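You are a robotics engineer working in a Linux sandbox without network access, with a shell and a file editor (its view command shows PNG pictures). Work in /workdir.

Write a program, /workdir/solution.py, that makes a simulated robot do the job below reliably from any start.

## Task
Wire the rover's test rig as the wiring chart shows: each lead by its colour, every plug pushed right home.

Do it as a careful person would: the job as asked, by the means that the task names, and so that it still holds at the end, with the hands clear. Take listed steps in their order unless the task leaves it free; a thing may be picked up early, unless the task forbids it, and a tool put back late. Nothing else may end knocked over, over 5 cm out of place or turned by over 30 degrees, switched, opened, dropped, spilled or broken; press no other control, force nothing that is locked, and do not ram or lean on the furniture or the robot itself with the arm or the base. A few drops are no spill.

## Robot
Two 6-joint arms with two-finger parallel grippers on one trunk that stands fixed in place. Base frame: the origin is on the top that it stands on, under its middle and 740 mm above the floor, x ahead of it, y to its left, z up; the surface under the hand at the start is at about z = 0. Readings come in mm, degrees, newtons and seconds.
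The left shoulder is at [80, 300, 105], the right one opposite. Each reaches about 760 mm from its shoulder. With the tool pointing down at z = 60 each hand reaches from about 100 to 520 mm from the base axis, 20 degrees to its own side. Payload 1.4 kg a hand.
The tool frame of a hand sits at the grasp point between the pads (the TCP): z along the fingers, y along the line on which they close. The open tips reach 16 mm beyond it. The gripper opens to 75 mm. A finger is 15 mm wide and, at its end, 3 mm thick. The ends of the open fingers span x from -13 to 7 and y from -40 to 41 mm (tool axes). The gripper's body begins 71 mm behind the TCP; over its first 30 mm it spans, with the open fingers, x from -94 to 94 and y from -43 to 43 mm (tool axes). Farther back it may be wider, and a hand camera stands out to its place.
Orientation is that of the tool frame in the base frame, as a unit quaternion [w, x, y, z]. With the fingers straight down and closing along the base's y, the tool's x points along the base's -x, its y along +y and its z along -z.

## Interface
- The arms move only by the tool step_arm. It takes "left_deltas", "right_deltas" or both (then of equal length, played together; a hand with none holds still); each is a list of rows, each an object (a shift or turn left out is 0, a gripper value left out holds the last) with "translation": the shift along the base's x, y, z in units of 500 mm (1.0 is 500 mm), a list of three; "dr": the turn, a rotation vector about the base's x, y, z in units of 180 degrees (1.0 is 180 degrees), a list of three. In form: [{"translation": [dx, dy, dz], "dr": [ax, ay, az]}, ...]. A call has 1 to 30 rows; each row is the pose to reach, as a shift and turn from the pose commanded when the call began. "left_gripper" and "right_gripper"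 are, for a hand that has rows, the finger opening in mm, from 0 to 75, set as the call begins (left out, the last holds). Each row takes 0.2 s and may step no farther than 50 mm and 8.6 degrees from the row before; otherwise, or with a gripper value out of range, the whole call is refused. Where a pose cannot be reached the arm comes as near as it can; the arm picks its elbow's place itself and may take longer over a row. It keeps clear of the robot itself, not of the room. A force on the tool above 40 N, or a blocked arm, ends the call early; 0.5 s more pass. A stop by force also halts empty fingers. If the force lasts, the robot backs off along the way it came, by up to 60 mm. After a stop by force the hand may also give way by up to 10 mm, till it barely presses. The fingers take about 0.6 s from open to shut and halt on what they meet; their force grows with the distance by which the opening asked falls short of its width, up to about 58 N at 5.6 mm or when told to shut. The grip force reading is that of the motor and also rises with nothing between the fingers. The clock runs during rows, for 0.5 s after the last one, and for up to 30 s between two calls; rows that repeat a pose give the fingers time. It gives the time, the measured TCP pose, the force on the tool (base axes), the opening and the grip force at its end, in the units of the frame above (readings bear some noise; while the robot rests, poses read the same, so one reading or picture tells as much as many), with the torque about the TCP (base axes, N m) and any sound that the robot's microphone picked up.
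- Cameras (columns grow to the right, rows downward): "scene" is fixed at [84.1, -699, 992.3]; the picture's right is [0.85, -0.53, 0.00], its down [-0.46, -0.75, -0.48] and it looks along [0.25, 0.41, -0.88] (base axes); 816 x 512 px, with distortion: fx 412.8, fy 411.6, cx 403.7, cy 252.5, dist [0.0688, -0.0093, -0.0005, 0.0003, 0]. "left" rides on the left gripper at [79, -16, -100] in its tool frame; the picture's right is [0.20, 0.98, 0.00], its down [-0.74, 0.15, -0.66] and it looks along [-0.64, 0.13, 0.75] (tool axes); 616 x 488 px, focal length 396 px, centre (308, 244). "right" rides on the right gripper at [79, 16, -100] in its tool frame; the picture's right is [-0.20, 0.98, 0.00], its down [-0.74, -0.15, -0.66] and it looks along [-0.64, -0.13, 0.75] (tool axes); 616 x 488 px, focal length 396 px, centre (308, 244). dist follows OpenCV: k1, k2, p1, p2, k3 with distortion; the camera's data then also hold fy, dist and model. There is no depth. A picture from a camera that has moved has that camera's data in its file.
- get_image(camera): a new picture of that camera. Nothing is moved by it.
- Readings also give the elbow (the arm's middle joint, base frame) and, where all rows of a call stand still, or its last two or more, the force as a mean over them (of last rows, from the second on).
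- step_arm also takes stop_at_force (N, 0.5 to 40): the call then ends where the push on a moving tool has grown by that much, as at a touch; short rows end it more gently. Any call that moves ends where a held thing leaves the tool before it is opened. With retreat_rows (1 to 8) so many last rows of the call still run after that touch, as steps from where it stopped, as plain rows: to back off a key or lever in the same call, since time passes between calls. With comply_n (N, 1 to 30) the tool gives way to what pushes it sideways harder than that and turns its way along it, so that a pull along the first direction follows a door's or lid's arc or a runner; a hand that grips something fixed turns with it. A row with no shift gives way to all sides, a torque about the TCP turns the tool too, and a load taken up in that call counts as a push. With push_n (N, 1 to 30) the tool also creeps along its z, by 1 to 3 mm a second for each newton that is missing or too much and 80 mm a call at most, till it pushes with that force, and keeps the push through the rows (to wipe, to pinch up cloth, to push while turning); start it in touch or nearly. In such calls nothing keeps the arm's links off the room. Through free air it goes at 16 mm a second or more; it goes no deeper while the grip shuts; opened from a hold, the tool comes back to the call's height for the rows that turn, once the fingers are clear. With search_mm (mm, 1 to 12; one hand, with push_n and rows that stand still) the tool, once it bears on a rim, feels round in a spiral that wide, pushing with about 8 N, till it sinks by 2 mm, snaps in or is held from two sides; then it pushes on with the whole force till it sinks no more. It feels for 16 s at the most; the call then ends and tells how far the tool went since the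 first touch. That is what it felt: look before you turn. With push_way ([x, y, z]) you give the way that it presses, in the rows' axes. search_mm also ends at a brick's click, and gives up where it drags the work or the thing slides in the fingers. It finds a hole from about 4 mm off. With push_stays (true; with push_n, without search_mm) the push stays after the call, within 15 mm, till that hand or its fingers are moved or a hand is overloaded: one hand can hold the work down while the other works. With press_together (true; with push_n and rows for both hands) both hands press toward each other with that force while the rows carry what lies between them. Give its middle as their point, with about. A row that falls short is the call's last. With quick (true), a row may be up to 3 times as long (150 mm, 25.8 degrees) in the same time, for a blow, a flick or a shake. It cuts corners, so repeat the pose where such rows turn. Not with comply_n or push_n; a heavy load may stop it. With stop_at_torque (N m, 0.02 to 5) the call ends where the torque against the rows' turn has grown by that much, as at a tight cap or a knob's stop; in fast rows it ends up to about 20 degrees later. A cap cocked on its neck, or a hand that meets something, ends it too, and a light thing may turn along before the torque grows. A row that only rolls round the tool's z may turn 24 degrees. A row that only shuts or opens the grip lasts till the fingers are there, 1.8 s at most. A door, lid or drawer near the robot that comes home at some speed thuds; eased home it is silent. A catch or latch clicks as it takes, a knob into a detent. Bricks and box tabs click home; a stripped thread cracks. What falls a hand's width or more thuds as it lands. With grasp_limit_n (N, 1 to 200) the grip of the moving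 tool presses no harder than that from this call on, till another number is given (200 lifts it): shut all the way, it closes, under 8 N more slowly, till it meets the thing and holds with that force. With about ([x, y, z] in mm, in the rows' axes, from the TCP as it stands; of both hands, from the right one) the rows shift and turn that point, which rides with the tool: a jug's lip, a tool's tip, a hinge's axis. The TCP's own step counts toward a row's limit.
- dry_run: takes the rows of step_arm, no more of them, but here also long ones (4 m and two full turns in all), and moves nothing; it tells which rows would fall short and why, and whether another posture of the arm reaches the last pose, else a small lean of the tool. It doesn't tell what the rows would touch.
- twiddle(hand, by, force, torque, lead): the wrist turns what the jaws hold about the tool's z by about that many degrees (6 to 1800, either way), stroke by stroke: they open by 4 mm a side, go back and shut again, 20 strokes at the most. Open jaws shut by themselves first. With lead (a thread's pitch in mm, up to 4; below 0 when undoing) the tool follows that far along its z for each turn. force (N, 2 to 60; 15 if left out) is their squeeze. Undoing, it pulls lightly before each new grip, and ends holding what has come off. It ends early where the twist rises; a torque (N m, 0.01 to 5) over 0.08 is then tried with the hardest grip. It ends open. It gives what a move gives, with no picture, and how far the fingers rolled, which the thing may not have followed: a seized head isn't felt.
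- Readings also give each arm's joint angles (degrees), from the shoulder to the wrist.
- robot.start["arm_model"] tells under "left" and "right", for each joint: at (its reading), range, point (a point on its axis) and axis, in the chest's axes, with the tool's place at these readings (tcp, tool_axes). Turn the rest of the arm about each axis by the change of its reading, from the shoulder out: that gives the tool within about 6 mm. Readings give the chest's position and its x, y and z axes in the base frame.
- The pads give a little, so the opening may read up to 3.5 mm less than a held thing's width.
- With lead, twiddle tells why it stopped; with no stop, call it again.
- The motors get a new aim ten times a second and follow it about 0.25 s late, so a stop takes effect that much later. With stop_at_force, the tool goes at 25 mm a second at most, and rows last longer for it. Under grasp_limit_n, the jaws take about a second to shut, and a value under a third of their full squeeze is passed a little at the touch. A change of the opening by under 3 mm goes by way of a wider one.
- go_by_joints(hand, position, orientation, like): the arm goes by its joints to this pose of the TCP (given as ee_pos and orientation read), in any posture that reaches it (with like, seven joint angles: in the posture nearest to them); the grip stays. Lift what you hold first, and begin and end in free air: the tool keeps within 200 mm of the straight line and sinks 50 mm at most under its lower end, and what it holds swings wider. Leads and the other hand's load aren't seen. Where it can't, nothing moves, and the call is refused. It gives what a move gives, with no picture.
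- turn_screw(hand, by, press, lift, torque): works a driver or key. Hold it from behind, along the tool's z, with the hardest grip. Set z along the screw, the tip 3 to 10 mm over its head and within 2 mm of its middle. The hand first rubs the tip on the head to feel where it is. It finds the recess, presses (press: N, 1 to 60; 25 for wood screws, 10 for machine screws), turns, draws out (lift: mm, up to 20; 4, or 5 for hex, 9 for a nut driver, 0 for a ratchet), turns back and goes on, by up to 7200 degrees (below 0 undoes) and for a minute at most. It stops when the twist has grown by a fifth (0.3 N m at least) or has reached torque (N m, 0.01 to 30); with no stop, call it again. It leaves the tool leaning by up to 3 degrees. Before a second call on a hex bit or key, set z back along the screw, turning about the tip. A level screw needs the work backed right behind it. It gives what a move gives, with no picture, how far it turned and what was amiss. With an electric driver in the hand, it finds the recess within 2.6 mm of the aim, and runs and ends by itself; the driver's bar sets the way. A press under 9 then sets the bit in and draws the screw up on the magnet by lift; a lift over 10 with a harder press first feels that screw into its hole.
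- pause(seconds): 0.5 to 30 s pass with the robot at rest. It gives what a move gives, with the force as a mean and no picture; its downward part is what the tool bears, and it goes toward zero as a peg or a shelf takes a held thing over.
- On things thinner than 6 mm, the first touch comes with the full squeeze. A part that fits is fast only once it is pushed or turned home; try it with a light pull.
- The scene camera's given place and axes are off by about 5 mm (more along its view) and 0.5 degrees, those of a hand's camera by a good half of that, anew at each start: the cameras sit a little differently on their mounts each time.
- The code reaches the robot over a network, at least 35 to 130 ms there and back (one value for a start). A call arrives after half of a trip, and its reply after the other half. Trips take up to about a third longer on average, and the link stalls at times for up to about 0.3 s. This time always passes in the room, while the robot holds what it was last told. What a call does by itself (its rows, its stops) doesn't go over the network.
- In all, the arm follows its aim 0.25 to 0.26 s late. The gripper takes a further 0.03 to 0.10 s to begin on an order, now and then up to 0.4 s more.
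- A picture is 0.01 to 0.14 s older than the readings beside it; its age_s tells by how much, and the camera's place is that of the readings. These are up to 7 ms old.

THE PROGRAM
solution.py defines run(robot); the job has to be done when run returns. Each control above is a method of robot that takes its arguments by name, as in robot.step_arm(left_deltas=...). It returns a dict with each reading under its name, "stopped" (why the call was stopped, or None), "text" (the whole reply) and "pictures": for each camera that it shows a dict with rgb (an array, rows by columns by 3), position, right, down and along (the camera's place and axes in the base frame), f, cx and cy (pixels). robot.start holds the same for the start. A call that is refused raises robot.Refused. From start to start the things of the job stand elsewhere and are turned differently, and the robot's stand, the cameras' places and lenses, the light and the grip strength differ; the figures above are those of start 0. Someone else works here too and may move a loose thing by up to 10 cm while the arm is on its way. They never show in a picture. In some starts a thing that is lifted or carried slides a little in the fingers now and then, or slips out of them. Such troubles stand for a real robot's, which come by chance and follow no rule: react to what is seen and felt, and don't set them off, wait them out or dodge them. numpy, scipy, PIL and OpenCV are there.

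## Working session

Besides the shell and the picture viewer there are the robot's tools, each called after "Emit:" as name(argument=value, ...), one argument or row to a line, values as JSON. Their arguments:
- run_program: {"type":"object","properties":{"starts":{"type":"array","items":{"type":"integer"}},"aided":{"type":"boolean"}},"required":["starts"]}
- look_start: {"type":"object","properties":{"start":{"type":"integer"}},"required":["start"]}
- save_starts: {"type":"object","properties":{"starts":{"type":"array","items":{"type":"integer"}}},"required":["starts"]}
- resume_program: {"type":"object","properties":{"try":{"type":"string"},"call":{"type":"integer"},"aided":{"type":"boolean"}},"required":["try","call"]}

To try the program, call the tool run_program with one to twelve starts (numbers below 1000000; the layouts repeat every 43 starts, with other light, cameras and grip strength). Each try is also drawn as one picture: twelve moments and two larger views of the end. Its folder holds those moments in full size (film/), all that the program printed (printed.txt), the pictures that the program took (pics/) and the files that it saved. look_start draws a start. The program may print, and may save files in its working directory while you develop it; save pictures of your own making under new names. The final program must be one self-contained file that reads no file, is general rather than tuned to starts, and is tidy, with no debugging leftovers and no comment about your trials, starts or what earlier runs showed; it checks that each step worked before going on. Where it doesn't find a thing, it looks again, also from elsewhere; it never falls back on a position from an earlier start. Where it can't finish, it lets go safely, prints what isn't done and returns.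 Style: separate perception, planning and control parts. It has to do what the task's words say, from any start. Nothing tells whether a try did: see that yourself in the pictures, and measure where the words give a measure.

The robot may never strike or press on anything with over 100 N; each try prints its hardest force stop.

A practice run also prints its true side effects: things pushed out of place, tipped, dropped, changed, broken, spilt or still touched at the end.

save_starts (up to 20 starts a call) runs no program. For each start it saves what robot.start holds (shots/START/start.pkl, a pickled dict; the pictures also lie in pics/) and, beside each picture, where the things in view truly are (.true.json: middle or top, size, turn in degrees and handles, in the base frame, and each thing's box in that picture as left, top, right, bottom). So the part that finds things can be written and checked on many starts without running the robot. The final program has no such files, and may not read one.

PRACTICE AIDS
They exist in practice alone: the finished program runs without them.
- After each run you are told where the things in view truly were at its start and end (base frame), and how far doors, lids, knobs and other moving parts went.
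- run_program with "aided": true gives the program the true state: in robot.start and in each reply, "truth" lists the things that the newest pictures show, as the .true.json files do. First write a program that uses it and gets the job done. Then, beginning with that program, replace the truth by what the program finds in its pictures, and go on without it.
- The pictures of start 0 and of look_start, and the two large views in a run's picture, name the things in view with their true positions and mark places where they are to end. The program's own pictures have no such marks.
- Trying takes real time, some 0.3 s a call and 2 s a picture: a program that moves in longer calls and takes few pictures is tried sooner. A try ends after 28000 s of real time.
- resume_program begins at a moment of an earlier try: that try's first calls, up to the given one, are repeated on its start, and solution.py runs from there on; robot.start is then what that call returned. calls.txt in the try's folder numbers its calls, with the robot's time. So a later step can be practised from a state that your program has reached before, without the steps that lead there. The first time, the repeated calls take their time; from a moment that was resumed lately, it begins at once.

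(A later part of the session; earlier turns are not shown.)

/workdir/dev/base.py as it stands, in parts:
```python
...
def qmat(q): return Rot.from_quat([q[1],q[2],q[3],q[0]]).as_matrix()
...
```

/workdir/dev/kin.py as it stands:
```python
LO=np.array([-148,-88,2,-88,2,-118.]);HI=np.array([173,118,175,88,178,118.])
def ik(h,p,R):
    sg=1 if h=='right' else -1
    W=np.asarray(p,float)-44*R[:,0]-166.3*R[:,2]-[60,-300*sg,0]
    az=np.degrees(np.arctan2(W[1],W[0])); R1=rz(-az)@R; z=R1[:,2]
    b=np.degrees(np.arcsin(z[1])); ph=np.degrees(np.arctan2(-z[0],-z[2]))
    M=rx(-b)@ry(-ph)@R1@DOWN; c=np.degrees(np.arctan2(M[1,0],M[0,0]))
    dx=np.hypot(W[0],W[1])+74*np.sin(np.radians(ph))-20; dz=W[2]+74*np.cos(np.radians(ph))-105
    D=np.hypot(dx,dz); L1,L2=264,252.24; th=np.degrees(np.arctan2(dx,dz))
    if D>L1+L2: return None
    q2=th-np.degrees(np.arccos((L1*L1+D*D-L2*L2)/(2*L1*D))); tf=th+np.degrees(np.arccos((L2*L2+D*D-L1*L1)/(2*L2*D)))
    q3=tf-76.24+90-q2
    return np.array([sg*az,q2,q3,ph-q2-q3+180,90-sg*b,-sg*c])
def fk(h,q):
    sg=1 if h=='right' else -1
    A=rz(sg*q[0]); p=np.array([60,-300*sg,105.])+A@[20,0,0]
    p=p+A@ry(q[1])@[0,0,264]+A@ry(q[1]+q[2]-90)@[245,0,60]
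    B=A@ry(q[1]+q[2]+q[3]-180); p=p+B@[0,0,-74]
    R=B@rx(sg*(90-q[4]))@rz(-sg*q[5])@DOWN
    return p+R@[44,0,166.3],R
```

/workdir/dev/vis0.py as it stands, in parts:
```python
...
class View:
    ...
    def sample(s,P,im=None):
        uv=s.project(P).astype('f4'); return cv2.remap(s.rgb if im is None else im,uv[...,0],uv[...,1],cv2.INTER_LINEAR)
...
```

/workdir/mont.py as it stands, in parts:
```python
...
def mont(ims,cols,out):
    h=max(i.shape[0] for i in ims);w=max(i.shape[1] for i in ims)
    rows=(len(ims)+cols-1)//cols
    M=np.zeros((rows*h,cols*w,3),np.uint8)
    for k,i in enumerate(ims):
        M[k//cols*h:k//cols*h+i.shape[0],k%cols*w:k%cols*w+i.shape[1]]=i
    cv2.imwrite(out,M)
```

```bash
cd /workdir; cat dev/x0.py dev/x1.py dev/vis0.py; cat m.py z.py mont.py
```

```text
PLAY=np.array([.45,.9,.95,1.0,.9,.75])
class X:
    def __init__(s,robot,sync=True):
        s.b=Bot(robot); s.A=Arm(s.b,'right',[1,.15,-1.33,1.78,.54,-2.9]); s.A.sync()
        s.C=np.array([279,-187.5,0]); s.yaw=-6; s.Rr=rz(-96)
    def at(s,u,v,z): return s.C+s.Rr@[u,v,z]
    def uv(s,p): return s.Rr.T@(np.array(p)-s.C)
    def plugs(s,col):
        out=[]
        T=s.b.r.get_image(camera='scene')['truth']+s.b.r.get_image(camera='right')['truth']
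        for t in T:
            if t['name']==col+' jack plug' and not any(np.linalg.norm(t['centre']-o[0])<3 for o in out):
                a,b=np.radians([t['yaw']+90,t['tilt']]); d=np.array([np.sin(b)*np.cos(a),np.sin(b)*np.sin(a),np.cos(b)])
                out.append((np.array(t['centre']),-d))
        return out
    def held(s,col,m=''):
        p,R=s.A.pose(); o=None
        for t in s.b.r.get_image(camera='right')['truth']:
            if t['name']==col+' jack plug' and np.linalg.norm(t['centre']-p)<45:
                a,b=np.radians([t['yaw']+90,t['tilt']]); d=-np.array([np.sin(b)*np.cos(a),np.sin(b)*np.sin(a),np.cos(b)]); c=np.array(t['centre'])
                d=d*[-s.end,-s.end,1]; dt=R.T@d; o=(R.T@(c-p),np.degrees(np.arctan2(dt[0],dt[2])),c,d)
                print('   held',m,'c',o[0],'alpha %.0f'%o[1],'tip uvz',s.uv(c+25*d),'tilt',t['tilt'],'w',s.b.last['right_gripper_width'],s.b.last['right_finger_force'])
        return o
    def grasp(s,col,c,d,sign,tilt,back=4):
        A=s.A; yaw=np.degrees(np.arctan2(d[1],d[0]))+(180 if sign>0 else 0); yaw=(yaw+180)%360-180
        R=tool(yaw,tilt); g=np.array([-2,0,10.]); t=c-d*back
        A.line(A.pose()[0]*[1,1,0]+[0,0,max(110,A.pose()[0][2])],A.pose()[1],grip=24)
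        A.line(t+[0,0,90],R,about=g); A.go(t+[0,0,25],R,about=g); s.b.snap('right')
        for z in (15,9,5,1,-3): A.line(t+[0,0,z],R,about=g)
        A.show('down'); A.grip(0,grasp_limit_n=12); A.grip(0); s.held(col,'shut')
        A.line(t+[0,0,60],R,about=g); return s.held(col,'up')
    def swivel(s,col,u,light=1,n=10,t0=-15,t1=20,ff=7):
        A=s.A; R=tool(s.yaw,t0); g=np.array([0,0,16.])
        A.line(s.at(u,20,75),R,about=g); c,al,_,_=s.held(col,'over')
        ax=lambda a: np.array([np.sin(np.radians(a)),0,np.cos(np.radians(a))])
        tip=c+25*ax(al)
        A.line(s.at(u,48,45),R,about=tip); A.go(s.at(u,50,25),R,about=tip); c,al,_,_=s.held(col,'at wall'); s.b.snap('right')
        A.grip(0,grasp_limit_n=light); s.held(col,'light')
        pin=c-3*ax(al)
        for k in np.linspace(0,1,n):
            t=t0+(t1-t0)*k; th=np.radians(t-(al+(15-al)*k))
            A.line(s.at(u,54-28*np.sin(th)+ff,25+28*np.cos(th)),tool(s.yaw,t),about=pin); o=s.held(col,'th %.0f'%np.degrees(th))
            if o[1]>12: break
        s.b.snap('right')
        A.grip(0,grasp_limit_n=200); A.line(s.at(u,40,100),tool(s.yaw,t),about=pin); s.b.snap('right')
        return s.held(col,'done')
KP=np.array([80,80,80,10,10,10.])
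def jac(h,q,about):
    f=lambda q:(lambda p,R:p+R@about)(*fk(h,q))
    return np.array([(f(q+d)-f(q-d))/.02 for d in np.eye(6)*.01]).T   # mm/deg
def ff(h,q,about,F): return np.degrees(jac(h,q,about).T@np.array(F,float)/1000/np.radians(1)/KP)
def ax(a): return np.array([np.sin(np.radians(a)),0,np.cos(np.radians(a))])
def push(A,p,R,about,F,tip=None,lead=None,**kw):
    "command pose with force feed-forward"
    q=A.q(); t=ik(A.h,np.array(p)-R@about,R)-A.off; d=t-q
    if lead is None: lead=np.clip(d/.25,-1,1)*PLAY
    A.play([t+lead+ff(A.h,q,about if tip is None else tip,F)]*2,**kw)
def creep(A,goal,tip,J3=(0,1,3),tol=.25,n=12,v=False):
    J3=list(J3); goal=np.array(goal,float); last=None
    here=lambda:(lambda p,R:p+R@tip)(*A.pose())
    for i in range(n):
        e=goal-here(); q=A.q(); J=jac(A.h,q,tip)[:,J3]; d=np.linalg.solve(J,e); lead=(A.cmd-q)[J3]
        if v: print('     creep',i,(e*10).round(),(d*100).round(),(lead*100).round())
        if np.abs(e).max()<tol*1.5 : break
        cmd=A.cmd.copy()
        for k,j in enumerate(J3):
            L=np.linalg.norm(J[:,k])
            if abs(d[k])*L<tol: continue
            s=np.sign(d[k])
            if lead[k]*s<.6*PLAY[j]: cmd[j]=q[j]+s*.75*PLAY[j]+d[k]*.8
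            elif last is not None and abs(last[k]-d[k])*L<.1: cmd[j]+=s*max(abs(d[k]),.12)
            else: cmd[j]+=d[k]*.9
        last=d; A.play([cmd])
    print('   creep',i,((goal-here())*10).round())
def light(A):
    for k in range(4):
        A.grip(None,grasp_limit_n=1)
        if A.b.last[A.h+'_finger_force']<7.5: return
        print('   not light',A.b.last[A.h+'_finger_force']); A.grip(0,grasp_limit_n=200)
def swivel(x,col,u,vw,yaw=0,t1=30,a1=22,zt=29,F=1.5):
    A=x.A; c,al,_,_=x.held(col); tip=c+25*ax(al); t0=min(t1,al+48); R=tool(x.yaw+yaw,t0)
    here=lambda a:(lambda p,R:p+R@a)(*A.pose())
    A.line(x.at(u,vw-8,70),R,about=tip); c,al,_,_=x.held(col); tip=c+25*ax(al)
    A.line(x.at(u,vw-8,40),R,about=tip); A.go(x.at(u,vw-5,zt),R,about=tip); c,al,_,_=x.held(col,'at wall'); x.b.snap('right')
    light(A); c,al,_,_=x.held(col,'light')
    pin=c+(10-c[2])/np.cos(np.radians(al))*ax(al); L=np.linalg.norm(c+23*ax(al)-pin); f=x.Rr@[0,1,0]; print('   pivot',pin,L)
    for k in np.linspace(0,1,9):
        t=t0+(t1-t0)*k; th=np.radians(t-(al+(a1-al)*k))
        push(A,x.at(u,vw-2-L*np.sin(th),zt+1.5+L*np.cos(th)),tool(x.yaw+yaw,t),pin,f*F); o=x.held(col,'th %.0f'%np.degrees(th)+' err '+str(x.uv(here(pin))-[u,vw-2-L*np.sin(th),zt+1.5+L*np.cos(th)]))
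        if o[1]>a1-3: break
    x.b.snap('right')
    A.grip(0,grasp_limit_n=200); A.line(here(pin)-f*6,tool(x.yaw+yaw,t),about=pin); A.line(here(pin)+[0,0,35],tool(x.yaw+yaw,t),about=pin); x.b.snap('right')
    return x.held(col,'done')
import numpy as np, cv2, pickle, sys, time
sys.path.insert(0,'/workdir'); 
exec(open('/workdir/dev/base.py').read()); exec(open('/workdir/dev/kin.py').read())
from scipy.optimize import least_squares
from mont import mont
np.set_printoptions(precision=2,suppress=True,linewidth=200)
TOP=39.5
SOCK=np.array([[(i-2)*w,v,TOP] for w,v in ((36,0),(66,82)) for i in range(5)],float)
class View:
    def __init__(s,pic,pos=None,R=None):
        s.rgb=pic['rgb']; s.f=pic['f']; s.c=np.array([pic['cx'],pic['cy']])-.5
        s.pos=np.array(pic['position'],float) if pos is None else pos
        s.R=np.array([pic['right'],pic['down'],pic['along']]).T if R is None else R
    def project(s,P):
        Q=(P-s.pos)@s.R; return Q[...,:2]/np.maximum(Q[...,2:],1)*s.f+s.c
    def plane(s,px,z):
        px=np.asarray(px,float); d=np.concatenate([(px-s.c)/s.f,np.ones(px.shape[:-1]+(1,))],-1)@s.R.T
        return s.pos+d*((z-s.pos[2])/d[...,2:])
    def sample(s,P,im=None):
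        uv=s.project(P).astype('f4'); return cv2.remap(s.rgb if im is None else im,uv[...,0],uv[...,1],cv2.INTER_LINEAR)
def ring_score(g,step):
    r=int(5.6/step)+1; y,x=np.mgrid[-r:r+1,-r:r+1]*step; d=np.hypot(x,y); a=np.arctan2(y,x)
    L=np.log(g+12); S=[];O=[]
    for k in range(8):
        w=np.clip(1-np.abs((a-k*np.pi/4+np.pi)%(2*np.pi)-np.pi)/(np.pi/4),0,1)
        ring=w*np.exp(-((d-2.55)/.5)**2); out=w*np.exp(-((d-4.6)/.7)**2)
        o=cv2.filter2D(L,-1,out/out.sum()); S.append(cv2.filter2D(L,-1,ring/ring.sum())-o); O.append(o)
    S=np.sort(S,0); return S[:3].mean(0)-np.std(O,0)*.5
def peaks(m,r,n,thr):
    k=cv2.dilate(m,np.ones((2*r+1,2*r+1),'u1')); ys,xs=np.nonzero((m>=k)&(m>thr)); o=np.argsort(-m[ys,xs])[:n]; return xs[o],ys[o]
def ortho(view,C,Rr,u0,u1,v0,v1,step,z=TOP):
    U,V=np.meshgrid(np.arange(u0,u1,step),np.arange(v0,v1,step)); P=np.stack([U,V,U*0+z],-1)@Rr.T+C
    return view.sample(P,view.rgb.astype('f4').mean(2)),P
def ring_score(g,step):
    r=int(7/step)+1; y,x=np.mgrid[-r:r+1,-r:r+1]*step; d=np.hypot(x,y); a=np.arctan2(y,x)
    L=np.log(g+12); S=[]; f=lambda im,k: cv2.filter2D(im,-1,(k/k.sum()).astype('f4'))
    for k in range(8):
        w=np.clip(1-np.abs((a-k*np.pi/4+np.pi)%(2*np.pi)-np.pi)/(np.pi/4),0,1)
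        S.append(f(L,w*np.exp(-((d-2.55)/.5)**2))-f(L,w*np.exp(-((d-4.6)/.7)**2)))
    out=((d>4.3)&(d<6.5))*1.; sd=np.sqrt(np.maximum(f(L*L,out)-f(L,out)**2,0))
    return np.sort(S,0)[:4].mean(0)-2*sd
def centre(view,p,Rr):
    "sub-pixel by point symmetry"
    for it in range(2):
        k=np.arange(-30,31)*.2; U,V=np.meshgrid(k,k); g=np.log(view.sample(p+np.stack([U,V,U*0],-1)@Rr.T,view.rgb.astype('f4').mean(2))+12)
        t=np.exp(-((np.hypot(U,V)[8:-8,8:-8]-2.55)/.55)**2)-.5*np.exp(-((np.hypot(U,V)[8:-8,8:-8]-3.8)/.55)**2); 
        m=cv2.matchTemplate(g,t.astype('f4'),cv2.TM_CCORR); y,x=np.unravel_index(m[1:-1,1:-1].argmax(),(15,15)); y+=1;x+=1
        par=lambda a,b,c: np.clip(.5*(a-c)/(a-2*b+c-1e-9),-1,1)
        p=p+Rr@[(x-8+par(*m[y,x-1:x+2]))*.2,(y-8+par(*m[y-1:y+2,x]))*.2,0]
    return p
def sockets(view,C,Rr,far=32):
    g,P=ortho(view,C,Rr,-170,170,-45,125,.5); m=ring_score(g,.5); xs,ys=peaks(m,8,16,.06)
    Q=(P[ys,xs]-C)@Rr; z=Q[:,0]+1j*Q[:,1]; s=SOCK[:,0]+1j*SOCK[:,1]; best=(0,None)
    pairs=[(i,k) for i in range(10) for k in range(len(z)) if abs(z[k]-s[i])<far]
    for i,k in pairs:
        for j,l in pairs:
            if j<=i or k==l: continue
            a=(z[l]-z[k])/(s[j]-s[i])
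            if abs(a-1)>.15: continue
            D=np.abs((z[k]+a*(s-s[i]))[:,None]-z); sc=np.clip(1-(D.min(1)/5)**2,0,1).sum()
            if sc>best[0]: best=(sc,{n:D[n].argmin() for n in range(10) if D[n].min()<5})
    if best[1] is None: return {}
    return {n:view.project(centre(view,P[ys[k],xs[k]],Rr)) for n,k in best[1].items()}
import sys,glob,cv2
from mont import mont
# usage: m.py cols scale files...
cols=int(sys.argv[1]);k=float(sys.argv[2]);ims=[]
for f in sys.argv[3:]:
    i=cv2.imread(f); i=cv2.resize(i,None,fx=k,fy=k,interpolation=cv2.INTER_AREA if k<1 else cv2.INTER_CUBIC)
    cv2.putText(i,f.split('/')[-1][:-4],(5,15),0,0.5,(0,255,255),1); ims.append(i)
mont(ims,cols,'v/m.png')
import sys,cv2
from mont import mont
# z.py cols scale x y w h gain files
cols=int(sys.argv[1]);k=float(sys.argv[2]);x,y,w,h=map(int,sys.argv[3:7]);g=float(sys.argv[7]);ims=[]
for f in sys.argv[8:]:
    i=cv2.convertScaleAbs(cv2.imread(f)[y:y+h,x:x+w],alpha=g); i=cv2.resize(i,None,fx=k,fy=k,interpolation=cv2.INTER_CUBIC)
    cv2.putText(i,f.split('/')[-1][:-4],(5,15),0,0.5,(0,255,255),1); ims.append(i)
mont(ims,cols,'v/m.png')
import sys,cv2,numpy as np
def mont(ims,cols,out):
    h=max(i.shape[0] for i in ims);w=max(i.shape[1] for i in ims)
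    rows=(len(ims)+cols-1)//cols
    M=np.zeros((rows*h,cols*w,3),np.uint8)
    for k,i in enumerate(ims):
        M[k//cols*h:k//cols*h+i.shape[0],k%cols*w:k%cols*w+i.shape[1]]=i
    cv2.imwrite(out,M)
```

View /workdir/start0/pics/000_scene.png

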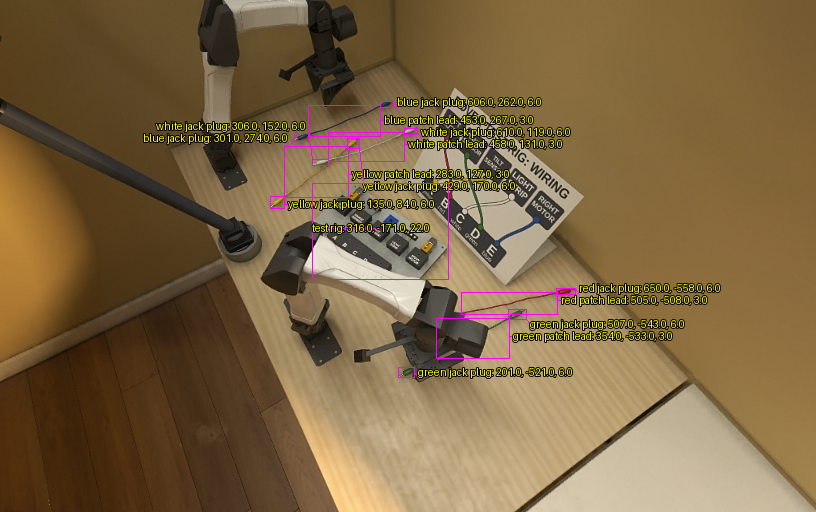

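```bash
cd /workdir; python3 m.py 2 1 shots/{1,12,20,28}/pics/000_scene.png; cat dev/t6.py; cat dev/db.py; cat shots/12/pics/000_scene.true.json | head -c 1500
```

```text
exec(open('dev/vis0.py').read())
D=pickle.load(open('dev/t2.pkl','rb'))
def levers(h,q):
    sg=1 if h=='right' else -1
    A=rz(sg*q[0]); S=A@[20,0,0]; E=S+A@ry(q[1])@[0,0,264]; J=E+A@ry(q[1]+q[2]-90)@[245,0,60]
    B=A@ry(q[1]+q[2]+q[3]-180); W=J+B@[0,0,-74]; p,R=fk(h,q); G=W+R@[8,0,70]
    f=A[:,0]; ax5=B[:,0]
    t5=np.cross(G-W,[0,0,-1])@ax5*-sg; a,b,c=(E-S)@f,(J-E)@f,(G-J)@f
    return np.array([0,a+.7*b+.4*c,b+.6*c,c,t5,0])/100
for run,L in D.items():
    L=[d for d in L if len(d['px'])>=6]; h=L[0]['h']; Rr=rz(L[0]['rig']['yaw']); C=np.array(L[0]['rig']['centre'])*[1,1,0]+Rr@[0,-60,0]; S=SOCK@Rr.T+C
    M=[];T=[]
    for d in L:
        p=d['pic']; p['rgb']=None; v=View(p); t,R=fk(h,d['q']); M.append(R.T@v.R); T.append(R.T@(v.pos-t))
    M=Rot.from_matrix(M).mean().as_matrix(); T=np.mean(T,0); print(run,T)
    for d in L:
        p=d['pic']; v=View(p); ids=list(d['px']); px=np.array([d['px'][i] for i in ids])
        r=least_squares(lambda x:(View(p,v.pos+x[:3],rv(np.radians(x[3:]))@v.R).project(S[ids])-px).ravel(),np.zeros(6)); d['rms']=r.fun.std()
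        d['Rt']=rv(np.radians(r.x[3:]))@v.R; d['pt']=v.pos+r.x[:3]
        R=Rot.from_matrix(v.R@M.T).as_matrix(); d['qc']=ik(h,v.pos-R@T,R); d['g']=levers(h,d['qc']); d['dir']=np.sign(d['q']-d['q0'])
    L=[d for d in L if d['rms']<.1]
    print(' qc-q along dir',np.mean([(d['qc']-d['q'])*d['dir'] for d in L],0),np.std([(d['qc']-d['q']) for d in L],0))
    L=[d for d in L if d['rms']<.06]; sg=1 if h=='right' else -1
    def feats(d):
        q=d['qc']; A=rz(sg*q[0]); O=np.array([60,-300*sg,0.]); S=O+[0,0,105]+A@[20,0,0]; F2=A@ry(q[1]); E=S+F2@[0,0,264]; F3=A@ry(q[1]+q[2]-90); J=E+F3@[245,0,60]
        B=A@ry(q[1]+q[2]+q[3]-180); W=J+B@[0,0,-74]; F5=B@rx(sg*(90-q[4])); p,R=fk(h,q); F={}
        rot=lambda a,o: np.r_[np.cross(a,p-o)*np.pi/180,a]; tr=lambda a: np.r_[a,0,0,0]
        axes=[(A[:,2]*sg,O),(A[:,1],S),(A[:,1],E),(A[:,1],J),(-sg*B[:,0],W),(sg*R[:,2],W)]
        for k,(a,o) in enumerate(axes):
            F['off%d'%(k+1)]=rot(a,o); F['play%d'%(k+1)]=rot(a,o)*d['dir'][k]
            if 0<k<5: F['flex%d'%(k+1)]=rot(a,o)*d['g'][k]; F['sg%d'%(k+1)]=rot(a,o)*np.tanh(d['g'][k]/.15)
            F['sin%d'%(k+1)]=rot(a,o)*np.sin(np.radians(q[k])); F['cos%d'%(k+1)]=rot(a,o)*np.cos(np.radians(q[k]))
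        for nm,Fr,o in (('base',np.eye(3),O),('l1',A,S),('l2',F2,E),('l3',F3,J),('l4',B,W),('l5',F5,W),('tool',R,p)):
            for k in range(3): F[nm+'t'+'xyz'[k]]=tr(Fr[:,k]); F[nm+'r'+'xyz'[k]]=rot(Fr[:,k],o)
        Rt=d['Rt']@M.T; tt=d['pt']-Rt@T
        return F,np.r_[tt-p,np.degrees(Rot.from_matrix(Rt@R.T).as_rotvec())]
    FF=[feats(d) for d in L]; w=np.array([1,1,1,3,3,3]); y=np.concatenate([f[1]*w for f in FF]); col={k:np.concatenate([f[0][k]*w for f in FF]) for k in FF[0][0]}
    use=['off%d'%k for k in range(1,7)]+['play%d'%k for k in range(1,7)]+['toolt'+a for a in 'xyz']
    def fit(u):
        X=np.array([col[k] for k in u]).T; c=np.linalg.solve(X.T@X+.02*np.eye(len(u)),X.T@y); return (X@c-y).std(),c
    print('  ',fit(use)[0])
    for it in range(6):
        r=sorted((fit(use+[k])[0],k) for k in col if k not in use); use.append(r[0][1]); print('  ',[(k,round(float(e),2)) for e,k in r[:5]])
    print({k:round(float(c),2) for k,c in zip(use,fit(use)[1])})
import sys; sys.path.insert(0,'dev')
from base import *
exec(open('dev/kin.py').read())
np.set_printoptions(precision=2,suppress=True,linewidth=200)
def levers(h,q):
    sg=1 if h=='right' else -1
    A=rz(sg*q[0]); S=A@[20,0,0]; E=S+A@ry(q[1])@[0,0,264]; J=E+A@ry(q[1]+q[2]-90)@[245,0,60]
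    B=A@ry(q[1]+q[2]+q[3]-180); W=J+B@[0,0,-74]; p,R=fk(h,q); G=W+R@[30,0,70]
    f=A[:,0]; ax5=B[:,0]
    t5=np.cross(G-W,[0,0,-1])@ax5
    return np.array([(E-S)@f,(J-E)@f,(G-J)@f,t5])/100
for run in sys.argv[1:]:
    L=np.load(run+'/log.npy')
    for sg,h in ((1,'right'),(-1,'left')):
        D=L[L[:,0]==sg]; e=D[:,1:7]-D[:,7:13]; mv=np.sign(D[:,7:13]-D[:,13:19]); lv=np.array([levers(h,q) for q in D[:,7:13]])
        print(run,h,len(D))
        for j in range(6):
            g={0:lv[:,0]*0,1:lv[:,0]*1+lv[:,1]*.7+lv[:,2]*.4,2:lv[:,1]+lv[:,2]*.6,3:lv[:,2],4:lv[:,3],5:lv[:,0]*0}[j]
            ok=np.abs(D[:,7+j]-D[:,13+j])>.5
            X=np.c_[np.ones(len(D)),g,mv[:,j],mv[:,j]*np.abs(g)]
            c=np.linalg.lstsq(X[ok],e[ok,j],rcond=None)[0]
            print('  j',j+1,ok.sum(),'bias,g,play,play|g|',c,'rms %.2f'%np.std(X[ok]@c-e[ok,j]),'g range',g.min().round(1),g.max().round(1))
{"time_s": 0.0, "things": [{"name": "yellow patch lead", "centre": [338.0, 108.0, 3.0], "corners": [[207.0, 108.0, 6.0], [207.0, 108.0, 6.0], [467.0, 111.0, 6.0], [467.0, 111.0, 6.0]], "top_z": 6.0, "box": [227, 206, 234, 337]}, {"name": "yellow jack plug", "centre": [184.0, 108.0, 6.0], "size": [12.0, 12.0, 50.0], "yaw": -90.0, "tilt": 90, "foot_top_z": [-1.0, 13.0], "box": [223, 337, 231, 366]}, {"name": "yellow jack plug", "centre": [490.0, 112.0, 6.0], "size": [12.0, 12.0, 50.0], "yaw": -88.0, "tilt": 90, "foot_top_z": [-1.0, 13.0], "box": [228, 183, 235, 206]}, {"name": "red patch lead", "centre": [331.0, -541.0, 3.0], "corners": [[208.0, -582.0, 6.0], [208.0, -582.0, 6.0], [455.0, -501.0, 6.0], [455.0, -501.0, 6.0]], "top_z": 6.0, "box": [548, 199, 608, 321]}, {"name": "red jack plug", "centre": [186.0, -589.0, 6.0], "size": [12.0, 12.0, 50.0], "yaw": -72.0, "tilt": 90, "foot_top_z":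 [-1.0, 13.0], "box": [607, 321, 621, 347]}, {"name": "red jack plug", "centre": [477.0, -494.0, 6.0], "size": [12.0, 12.0, 50.0], "yaw": -72.0, "tilt": 90, "foot_top_z": [-1.0, 13.0], "box": [537, 177, 550, 201]}, {"name": "white patch lead", "centre": [457.0, 88.0, 3.0], "corners": [[335.0, 44.0, 6.0], [335.0, 44.0, 6.0], [579.0, 134.0, 6.0], [579.0, 134.0, 6.0]], "top_z": 6.0, "box": [222, 155, 265, 269]}, {"name": "white jack plug", "centre": [314.0, 36.0, 6.0], "size": [12.0, 12.0, 50.0], "yaw": -70.0, "tilt": 90, "foot_top_z": [-1.0, 13.0], "box": [263, 269, 274, 293]}, {"name": "white
```

View /workdir/v/m.png

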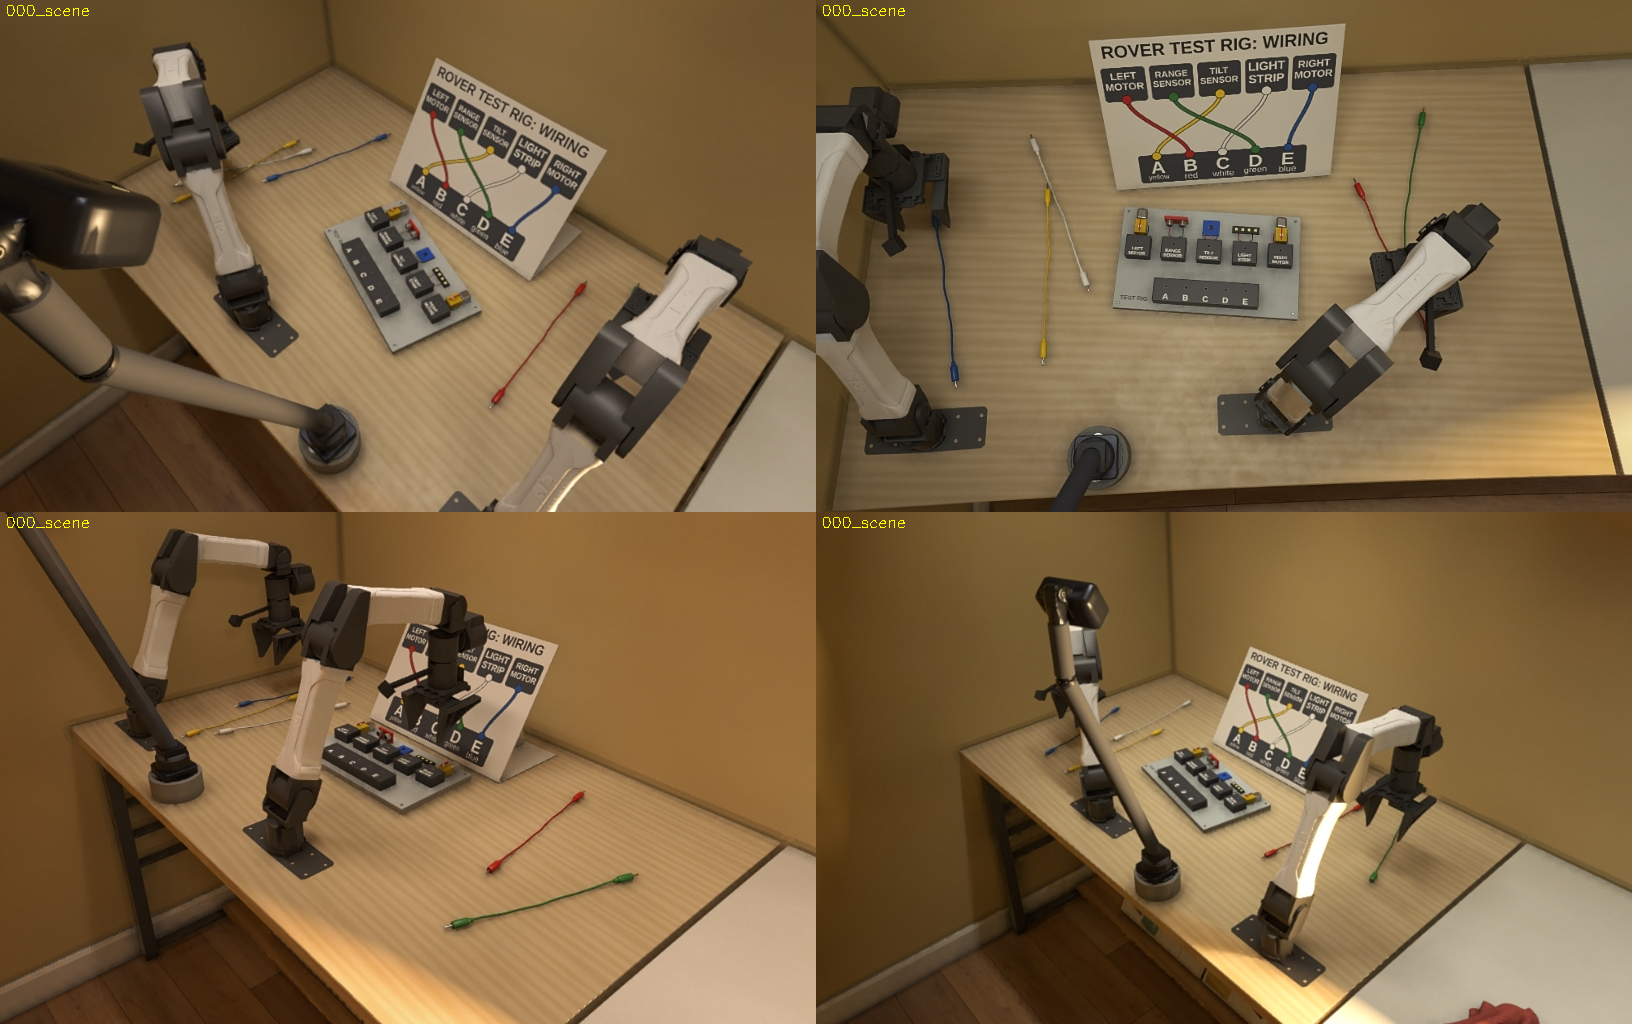

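View /workdir/v/lay.png

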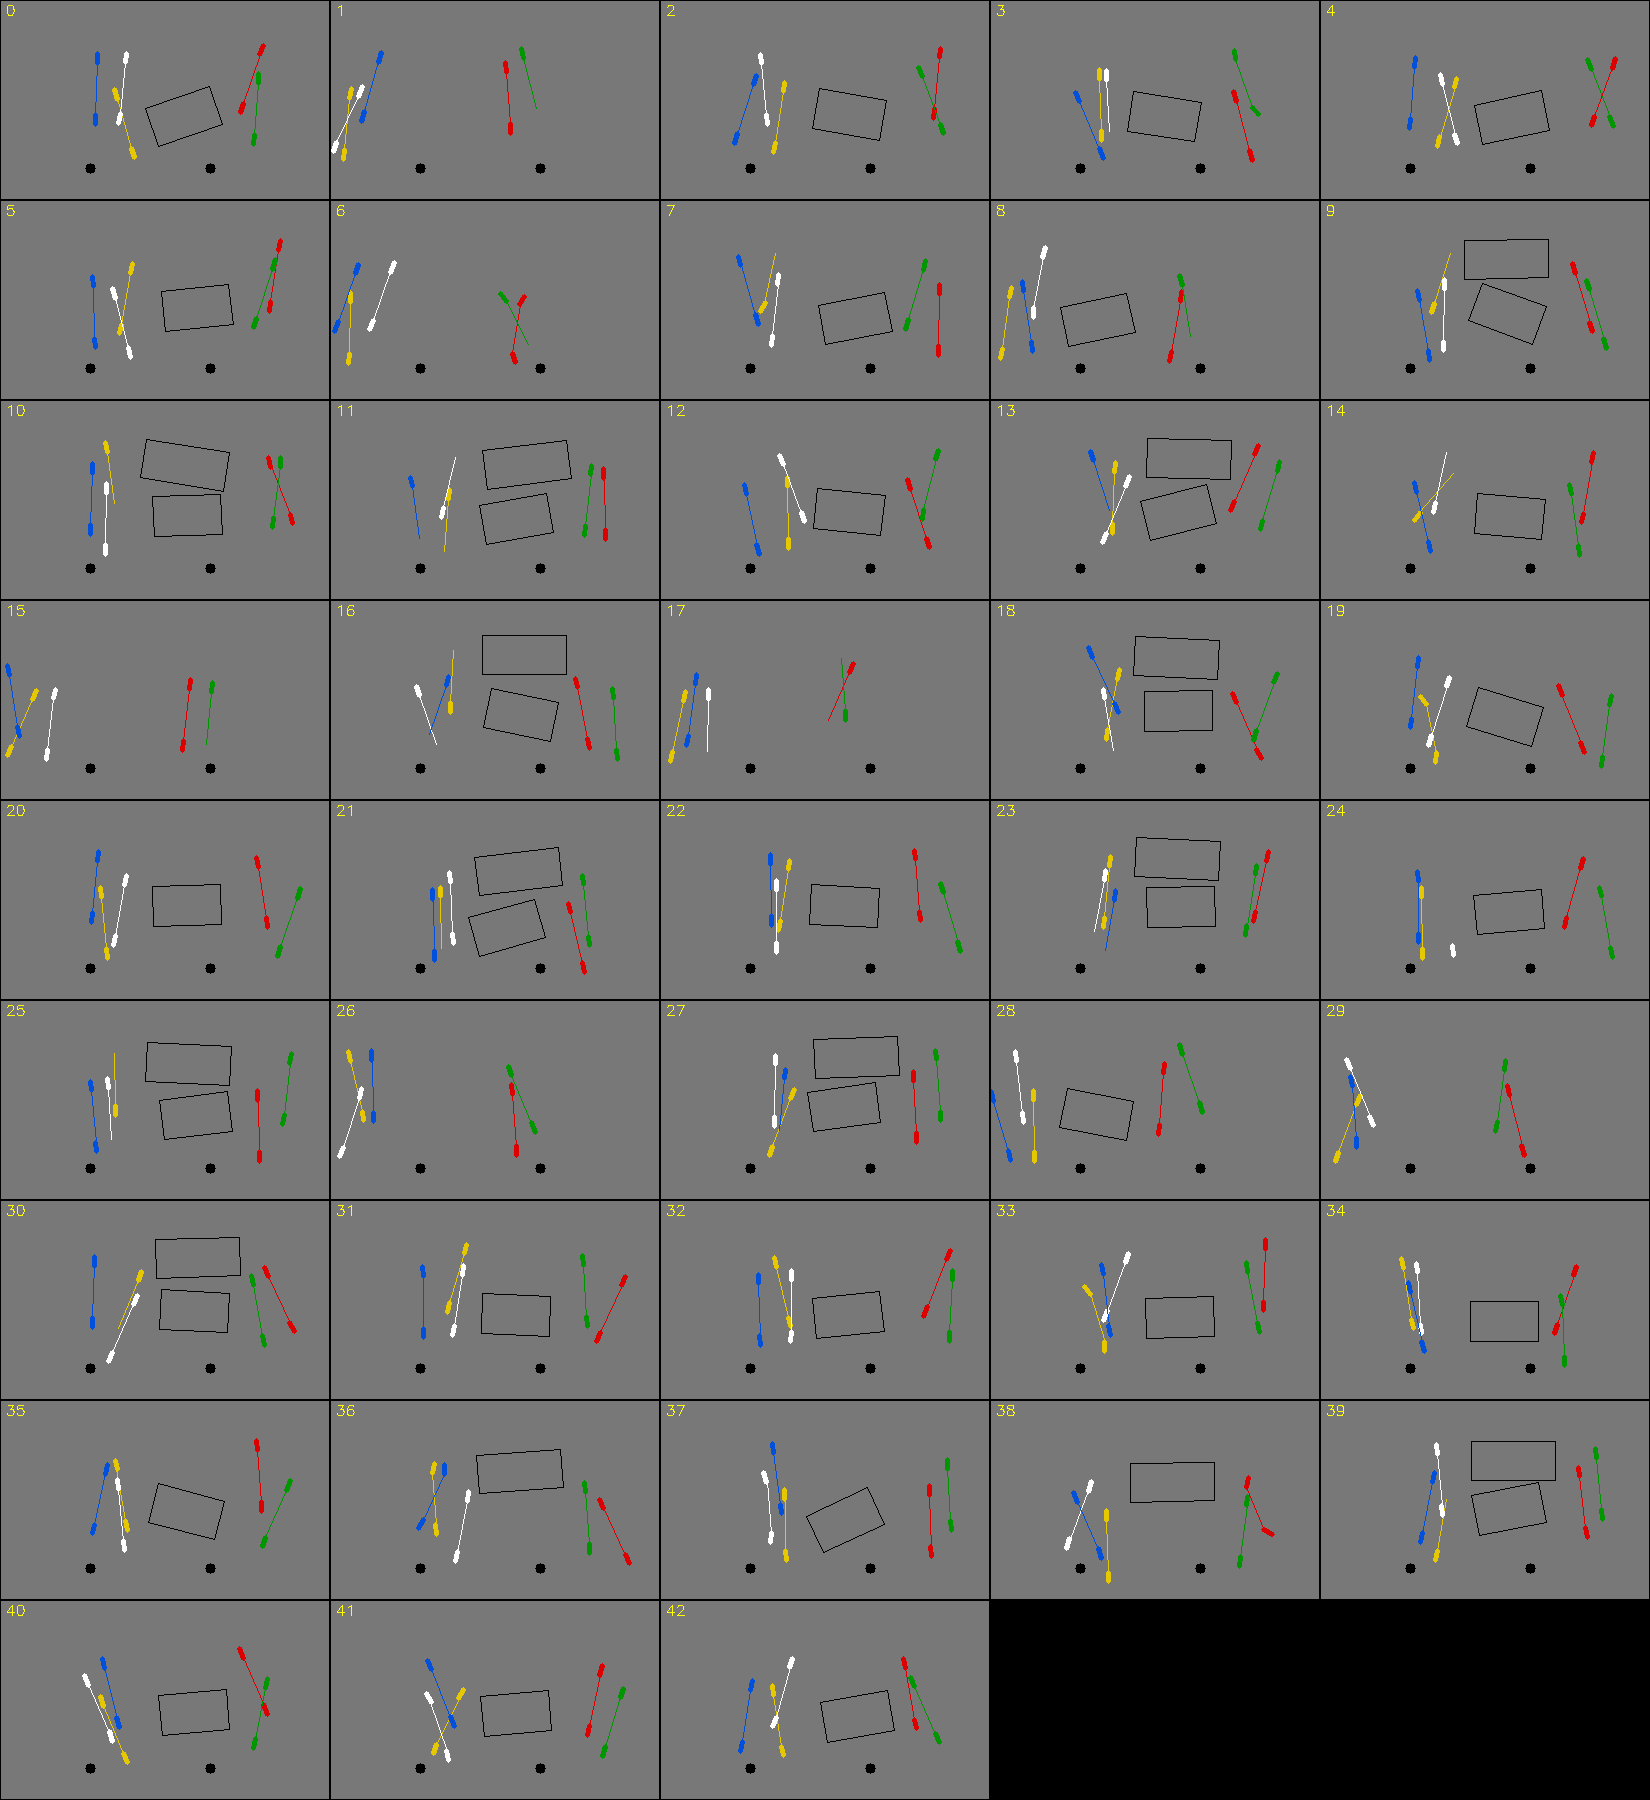

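```bash
cd /workdir; df -h . | tail -1; du -sh runs; cat > dev/u1.py <<'E'
exec(open('dev/vis0.py').read())
for s in range(0,43,6):
    S=pickle.load(open(f'shots/{s}/start.pkl','rb'))
    for h in ('left','right'):
        p=np.array(S[h+'_ee_pos']);R=qmat(S[h+'_orientation']); v=View(S['pictures'][h]); q=ik(h,p,R)
        print(s,h,R.T@(v.pos-p),np.degrees(Rot.from_matrix(R.T@v.R).as_rotvec()),v.f,v.c,v.rgb.shape,q,np.delete(S[h+'_joint angles'],2)-q, [k for k in S['pictures'][h] if k in('dist','fy')])
print(S.keys())
E
python3 dev/u1.py; ls runs/030_start12 | head; ls runs/030_start12/pics | head -5; python3 m.py 3 0.9 runs/030_start12/pics/*right.png 2>/dev/null; ls runs/030_start12/pics/*.png | wc -l
```

```text
/dev/vda        252G  2.3G   79G   3% /
685M	runs
0 left [ 79.07 -17.29 -99.77] [-34.43 -28.1   74.71] 396.5 [307.5 243.5] (488, 616, 3) [ 0.6  25.19 76.52 78.74 89.31  0.83] [-0.   -0.09  0.18 -0.14 -0.01 -0.03] []
0 right [  77.77   15.47 -100.46] [-29.55 -36.33  96.8 ] 396.5 [307.5 243.5] (488, 616, 3) [-50.15   3.89 101.42  75.38  90.46 -49.23] [-0.05  0.01 -0.02 -0.08 -0.06 -0.07] []
6 left [ 79.09 -15.49 -99.46] [-34.39 -27.97  74.63] 396.5 [307.5 243.5] (488, 616, 3) [-62.42  22.38  81.72  76.23  90.61 -61.39] [ 0.02  0.02  0.08 -0.13 -0.01 -0.01] []
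6 right [  80.06   16.68 -100.76] [-29.51 -36.25  96.83] 396.5 [307.5 243.5] (488, 616, 3) [ 0.56 25.87 73.55 81.72 89.41  1.01] [-0.06 -0.07  0.15 -0.02 -0.01 -0.01] []
12 left [ 78.7  -17.43 -99.83] [-34.39 -27.91  74.73] 396.5 [307.5 243.5] (488, 616, 3) [ 0.62 25.14 76.59 78.6  89.31  0.96] [ 0.08  0.06 -0.09 -0.   -0.01  0.04] []
12 right [  77.94   15.23 -100.74] [-29.45 -36.33  96.9 ] 396.5 [307.5 243.5] (488, 616, 3) [-50.39   3.82 101.57  75.55  90.41 -49.58] [-0.01 -0.02  0.03 -0.05 -0.01  0.08] []
18 left [  78.64  -16.89 -100.13] [-34.41 -27.96  74.71] 396.5 [307.5 243.5] (488, 616, 3) [ 0.62 25.1  76.62 78.95 89.19  1.07] [-0.02  0.1  -0.12  0.05  0.01  0.03] []
18 right [  78.58   15.84 -100.46] [-29.69 -36.31  96.82] 396.5 [307.5 243.5] (488, 616, 3) [ 0.47 25.89 73.56 81.57 89.07  1.04] [ 0.03 -0.09  0.14 -0.17 -0.07  0.06] []
24 left [  77.9   -17.04 -100.17] [-34.33 -27.85  74.58] 396.5 [307.5 243.5] (488, 616, 3) [ 0.68 25.   76.75 78.59 89.42  1.03] [ 0.02  0.   -0.05  0.01 -0.02  0.07] []
24 right [  77.78   15.98 -100.7 ] [-29.47 -36.25  96.71] 396.5 [307.5 243.5] (488, 616, 3) [-50.4    3.88 101.45  75.43  90.55 -49.48] [-0.   -0.08  0.05 -0.03 -0.05 -0.02] []
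30 left [  79.13  -16.08 -100.16] [-34.3  -27.87  74.7 ] 396.5 [307.5 243.5] (488, 616, 3) [ 0.61 24.96 76.9  78.7  89.08  1.07] [-0.01  0.14 -0.1   0.1   0.02  0.03] []
30 right [  79.31   16.04 -100.56] [-29.47 -36.27  96.89] 396.5 [307.5 243.5] (488, 616, 3) [ 0.51 25.84 73.77 81.3  89.3   0.85] [-0.01 -0.04  0.03  0.   -0.    0.05] []
36 left [  79.07  -16.79 -100.07] [-34.25 -27.84  74.61] 396.5 [307.5 243.5] (488, 616, 3) [ 0.59 24.94 76.99 78.52 89.31  0.81] [ 0.01  0.06 -0.09  0.08 -0.01  0.09] []
36 right [  78.58   15.64 -100.72] [-29.45 -36.12  96.84] 396.5 [307.5 243.5] (488, 616, 3) [ 0.56 25.79 74.   81.23 89.3   1.13] [ 0.04  0.01 -0.1   0.07  0.   -0.03] []
42 left [ 78.18 -15.81 -98.06] [-34.41 -28.02  74.73] 396.5 [307.5 243.5] (488, 616, 3) [ 0.54 25.16 77.52 77.77 89.19  0.88] [ 0.06 -0.16  0.18 -0.17  0.01  0.02] []
42 right [  79.81   16.06 -100.47] [-29.44 -36.31  96.86] 396.5 [307.5 243.5] (488, 616, 3) [-51.41   3.62 101.68  75.45  90.57 -50.72] [ 0.01 -0.02  0.12 -0.05  0.03  0.02] []
dict_keys(['stopped', 'text', 'time', 'left_ee_pos', 'left_orientation', 'left_contact_force', 'left_ft_torque', 'left_gripper_width', 'left_finger_force', 'left_joint angles', 'left_elbow', 'right_ee_pos', 'right_orientation', 'right_contact_force', 'right_ft_torque', 'right_gripper_width', 'right_finger_force', 'right_joint angles', 'right_elbow', 'chest position', 'chest axes', 'head pan, tilt', 'pictures', 'arm_model'])
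calls.txt
film
film.png
log.pkl
pics
printed.txt
solution.py
000_left.json
000_left.png
000_right.json
000_right.png
000_scene.json
58
```

```bash
cd /workdir; ls runs/030_start12/pics/*.png | sed -n '5,58p' | awk 'NR%9==1' > /tmp/l; python3 m.py 3 1 $(cat /tmp/l)
```

```text
(no output)
```

View /workdir/v/m.png

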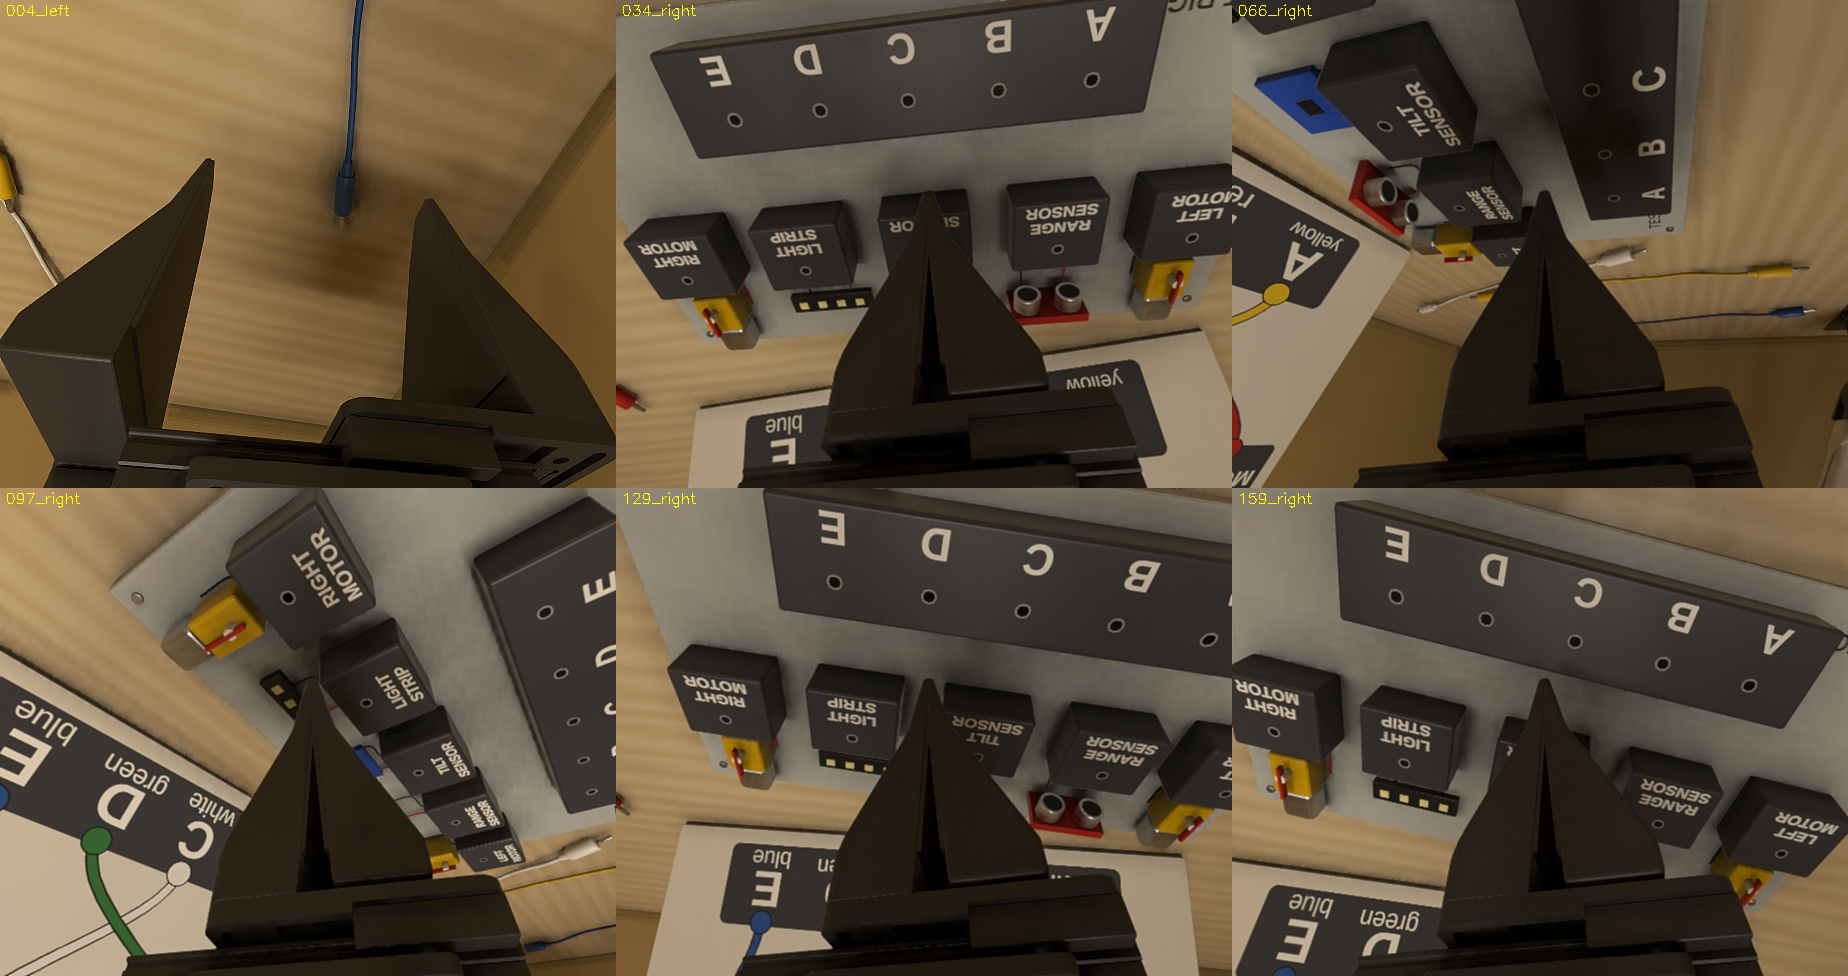

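```bash
cd /workdir; cat > dev/u2.py <<'E'
exec(open('dev/vis0.py').read())
# finger tips in start pictures
out={'left':[],'right':[]}
ims=[]
for s in range(43):
    S=pickle.load(open(f'shots/{s}/start.pkl','rb'))
    for h in ('left','right'):
        p=np.array(S[h+'_ee_pos']);R=qmat(S[h+'_orientation']); v=View(S['pictures'][h]); v=View(S['pictures'][h],R.T@(v.pos-p),R.T@v.R); w=S[h+'_gripper_width']
        row=[]
        for sg in(-1,1):
            Y,Z=np.meshgrid(np.arange(-12,12,.2),np.arange(28,0,-.2)); P=np.stack([Y*0+5,sg*(w/2+1.5+Y),Z],-1)
            g=v.sample(P); 
            if s<12: ims.append(cv2.convertScaleAbs(g[:,:,::-1],alpha=1.3))
mont(ims,16,'v/m.png')
S=pickle.load(open('shots/12/start.pkl','rb'));h='right'
p=np.array(S[h+'_ee_pos']);R=qmat(S[h+'_orientation']); v=View(S['pictures'][h]); v=View(S['pictures'][h],R.T@(v.pos-p),R.T@v.R)
for px in [(312,190),(306,194),(288,245),(222,350),(208,430),(320,194),(338,240),(418,340),(432,385),(505,395),(520,445),(300,385),(325,385),(130,470)]:
    d=v.R@np.r_[(np.array(px)-v.c)/v.f,1]; print(px,v.pos+d*(6-v.pos[0])/d[0])
E
python3 dev/u2.py
```

```text
(312, 190) [ 6.    1.63 10.35]
(306, 194) [ 6.   -0.41  8.6 ]
(288, 245) [  6.    -5.57 -15.7 ]
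(222, 350) [  6.   -19.74 -48.63]
(208, 430) [  6.   -19.49 -66.66]
(320, 194) [6.   4.26 7.19]
(338, 240) [  6.     8.79 -16.93]
(418, 340) [  6.    23.43 -52.14]
(432, 385) [  6.    23.93 -62.22]
(505, 395) [  6.    35.81 -65.49]
(520, 445) [  6.    35.09 -73.92]
(300, 385) [  6.    -1.39 -59.33]
(325, 385) [  6.     3.7  -59.91]
(130, 470) [  6.   -33.66 -72.76]
```

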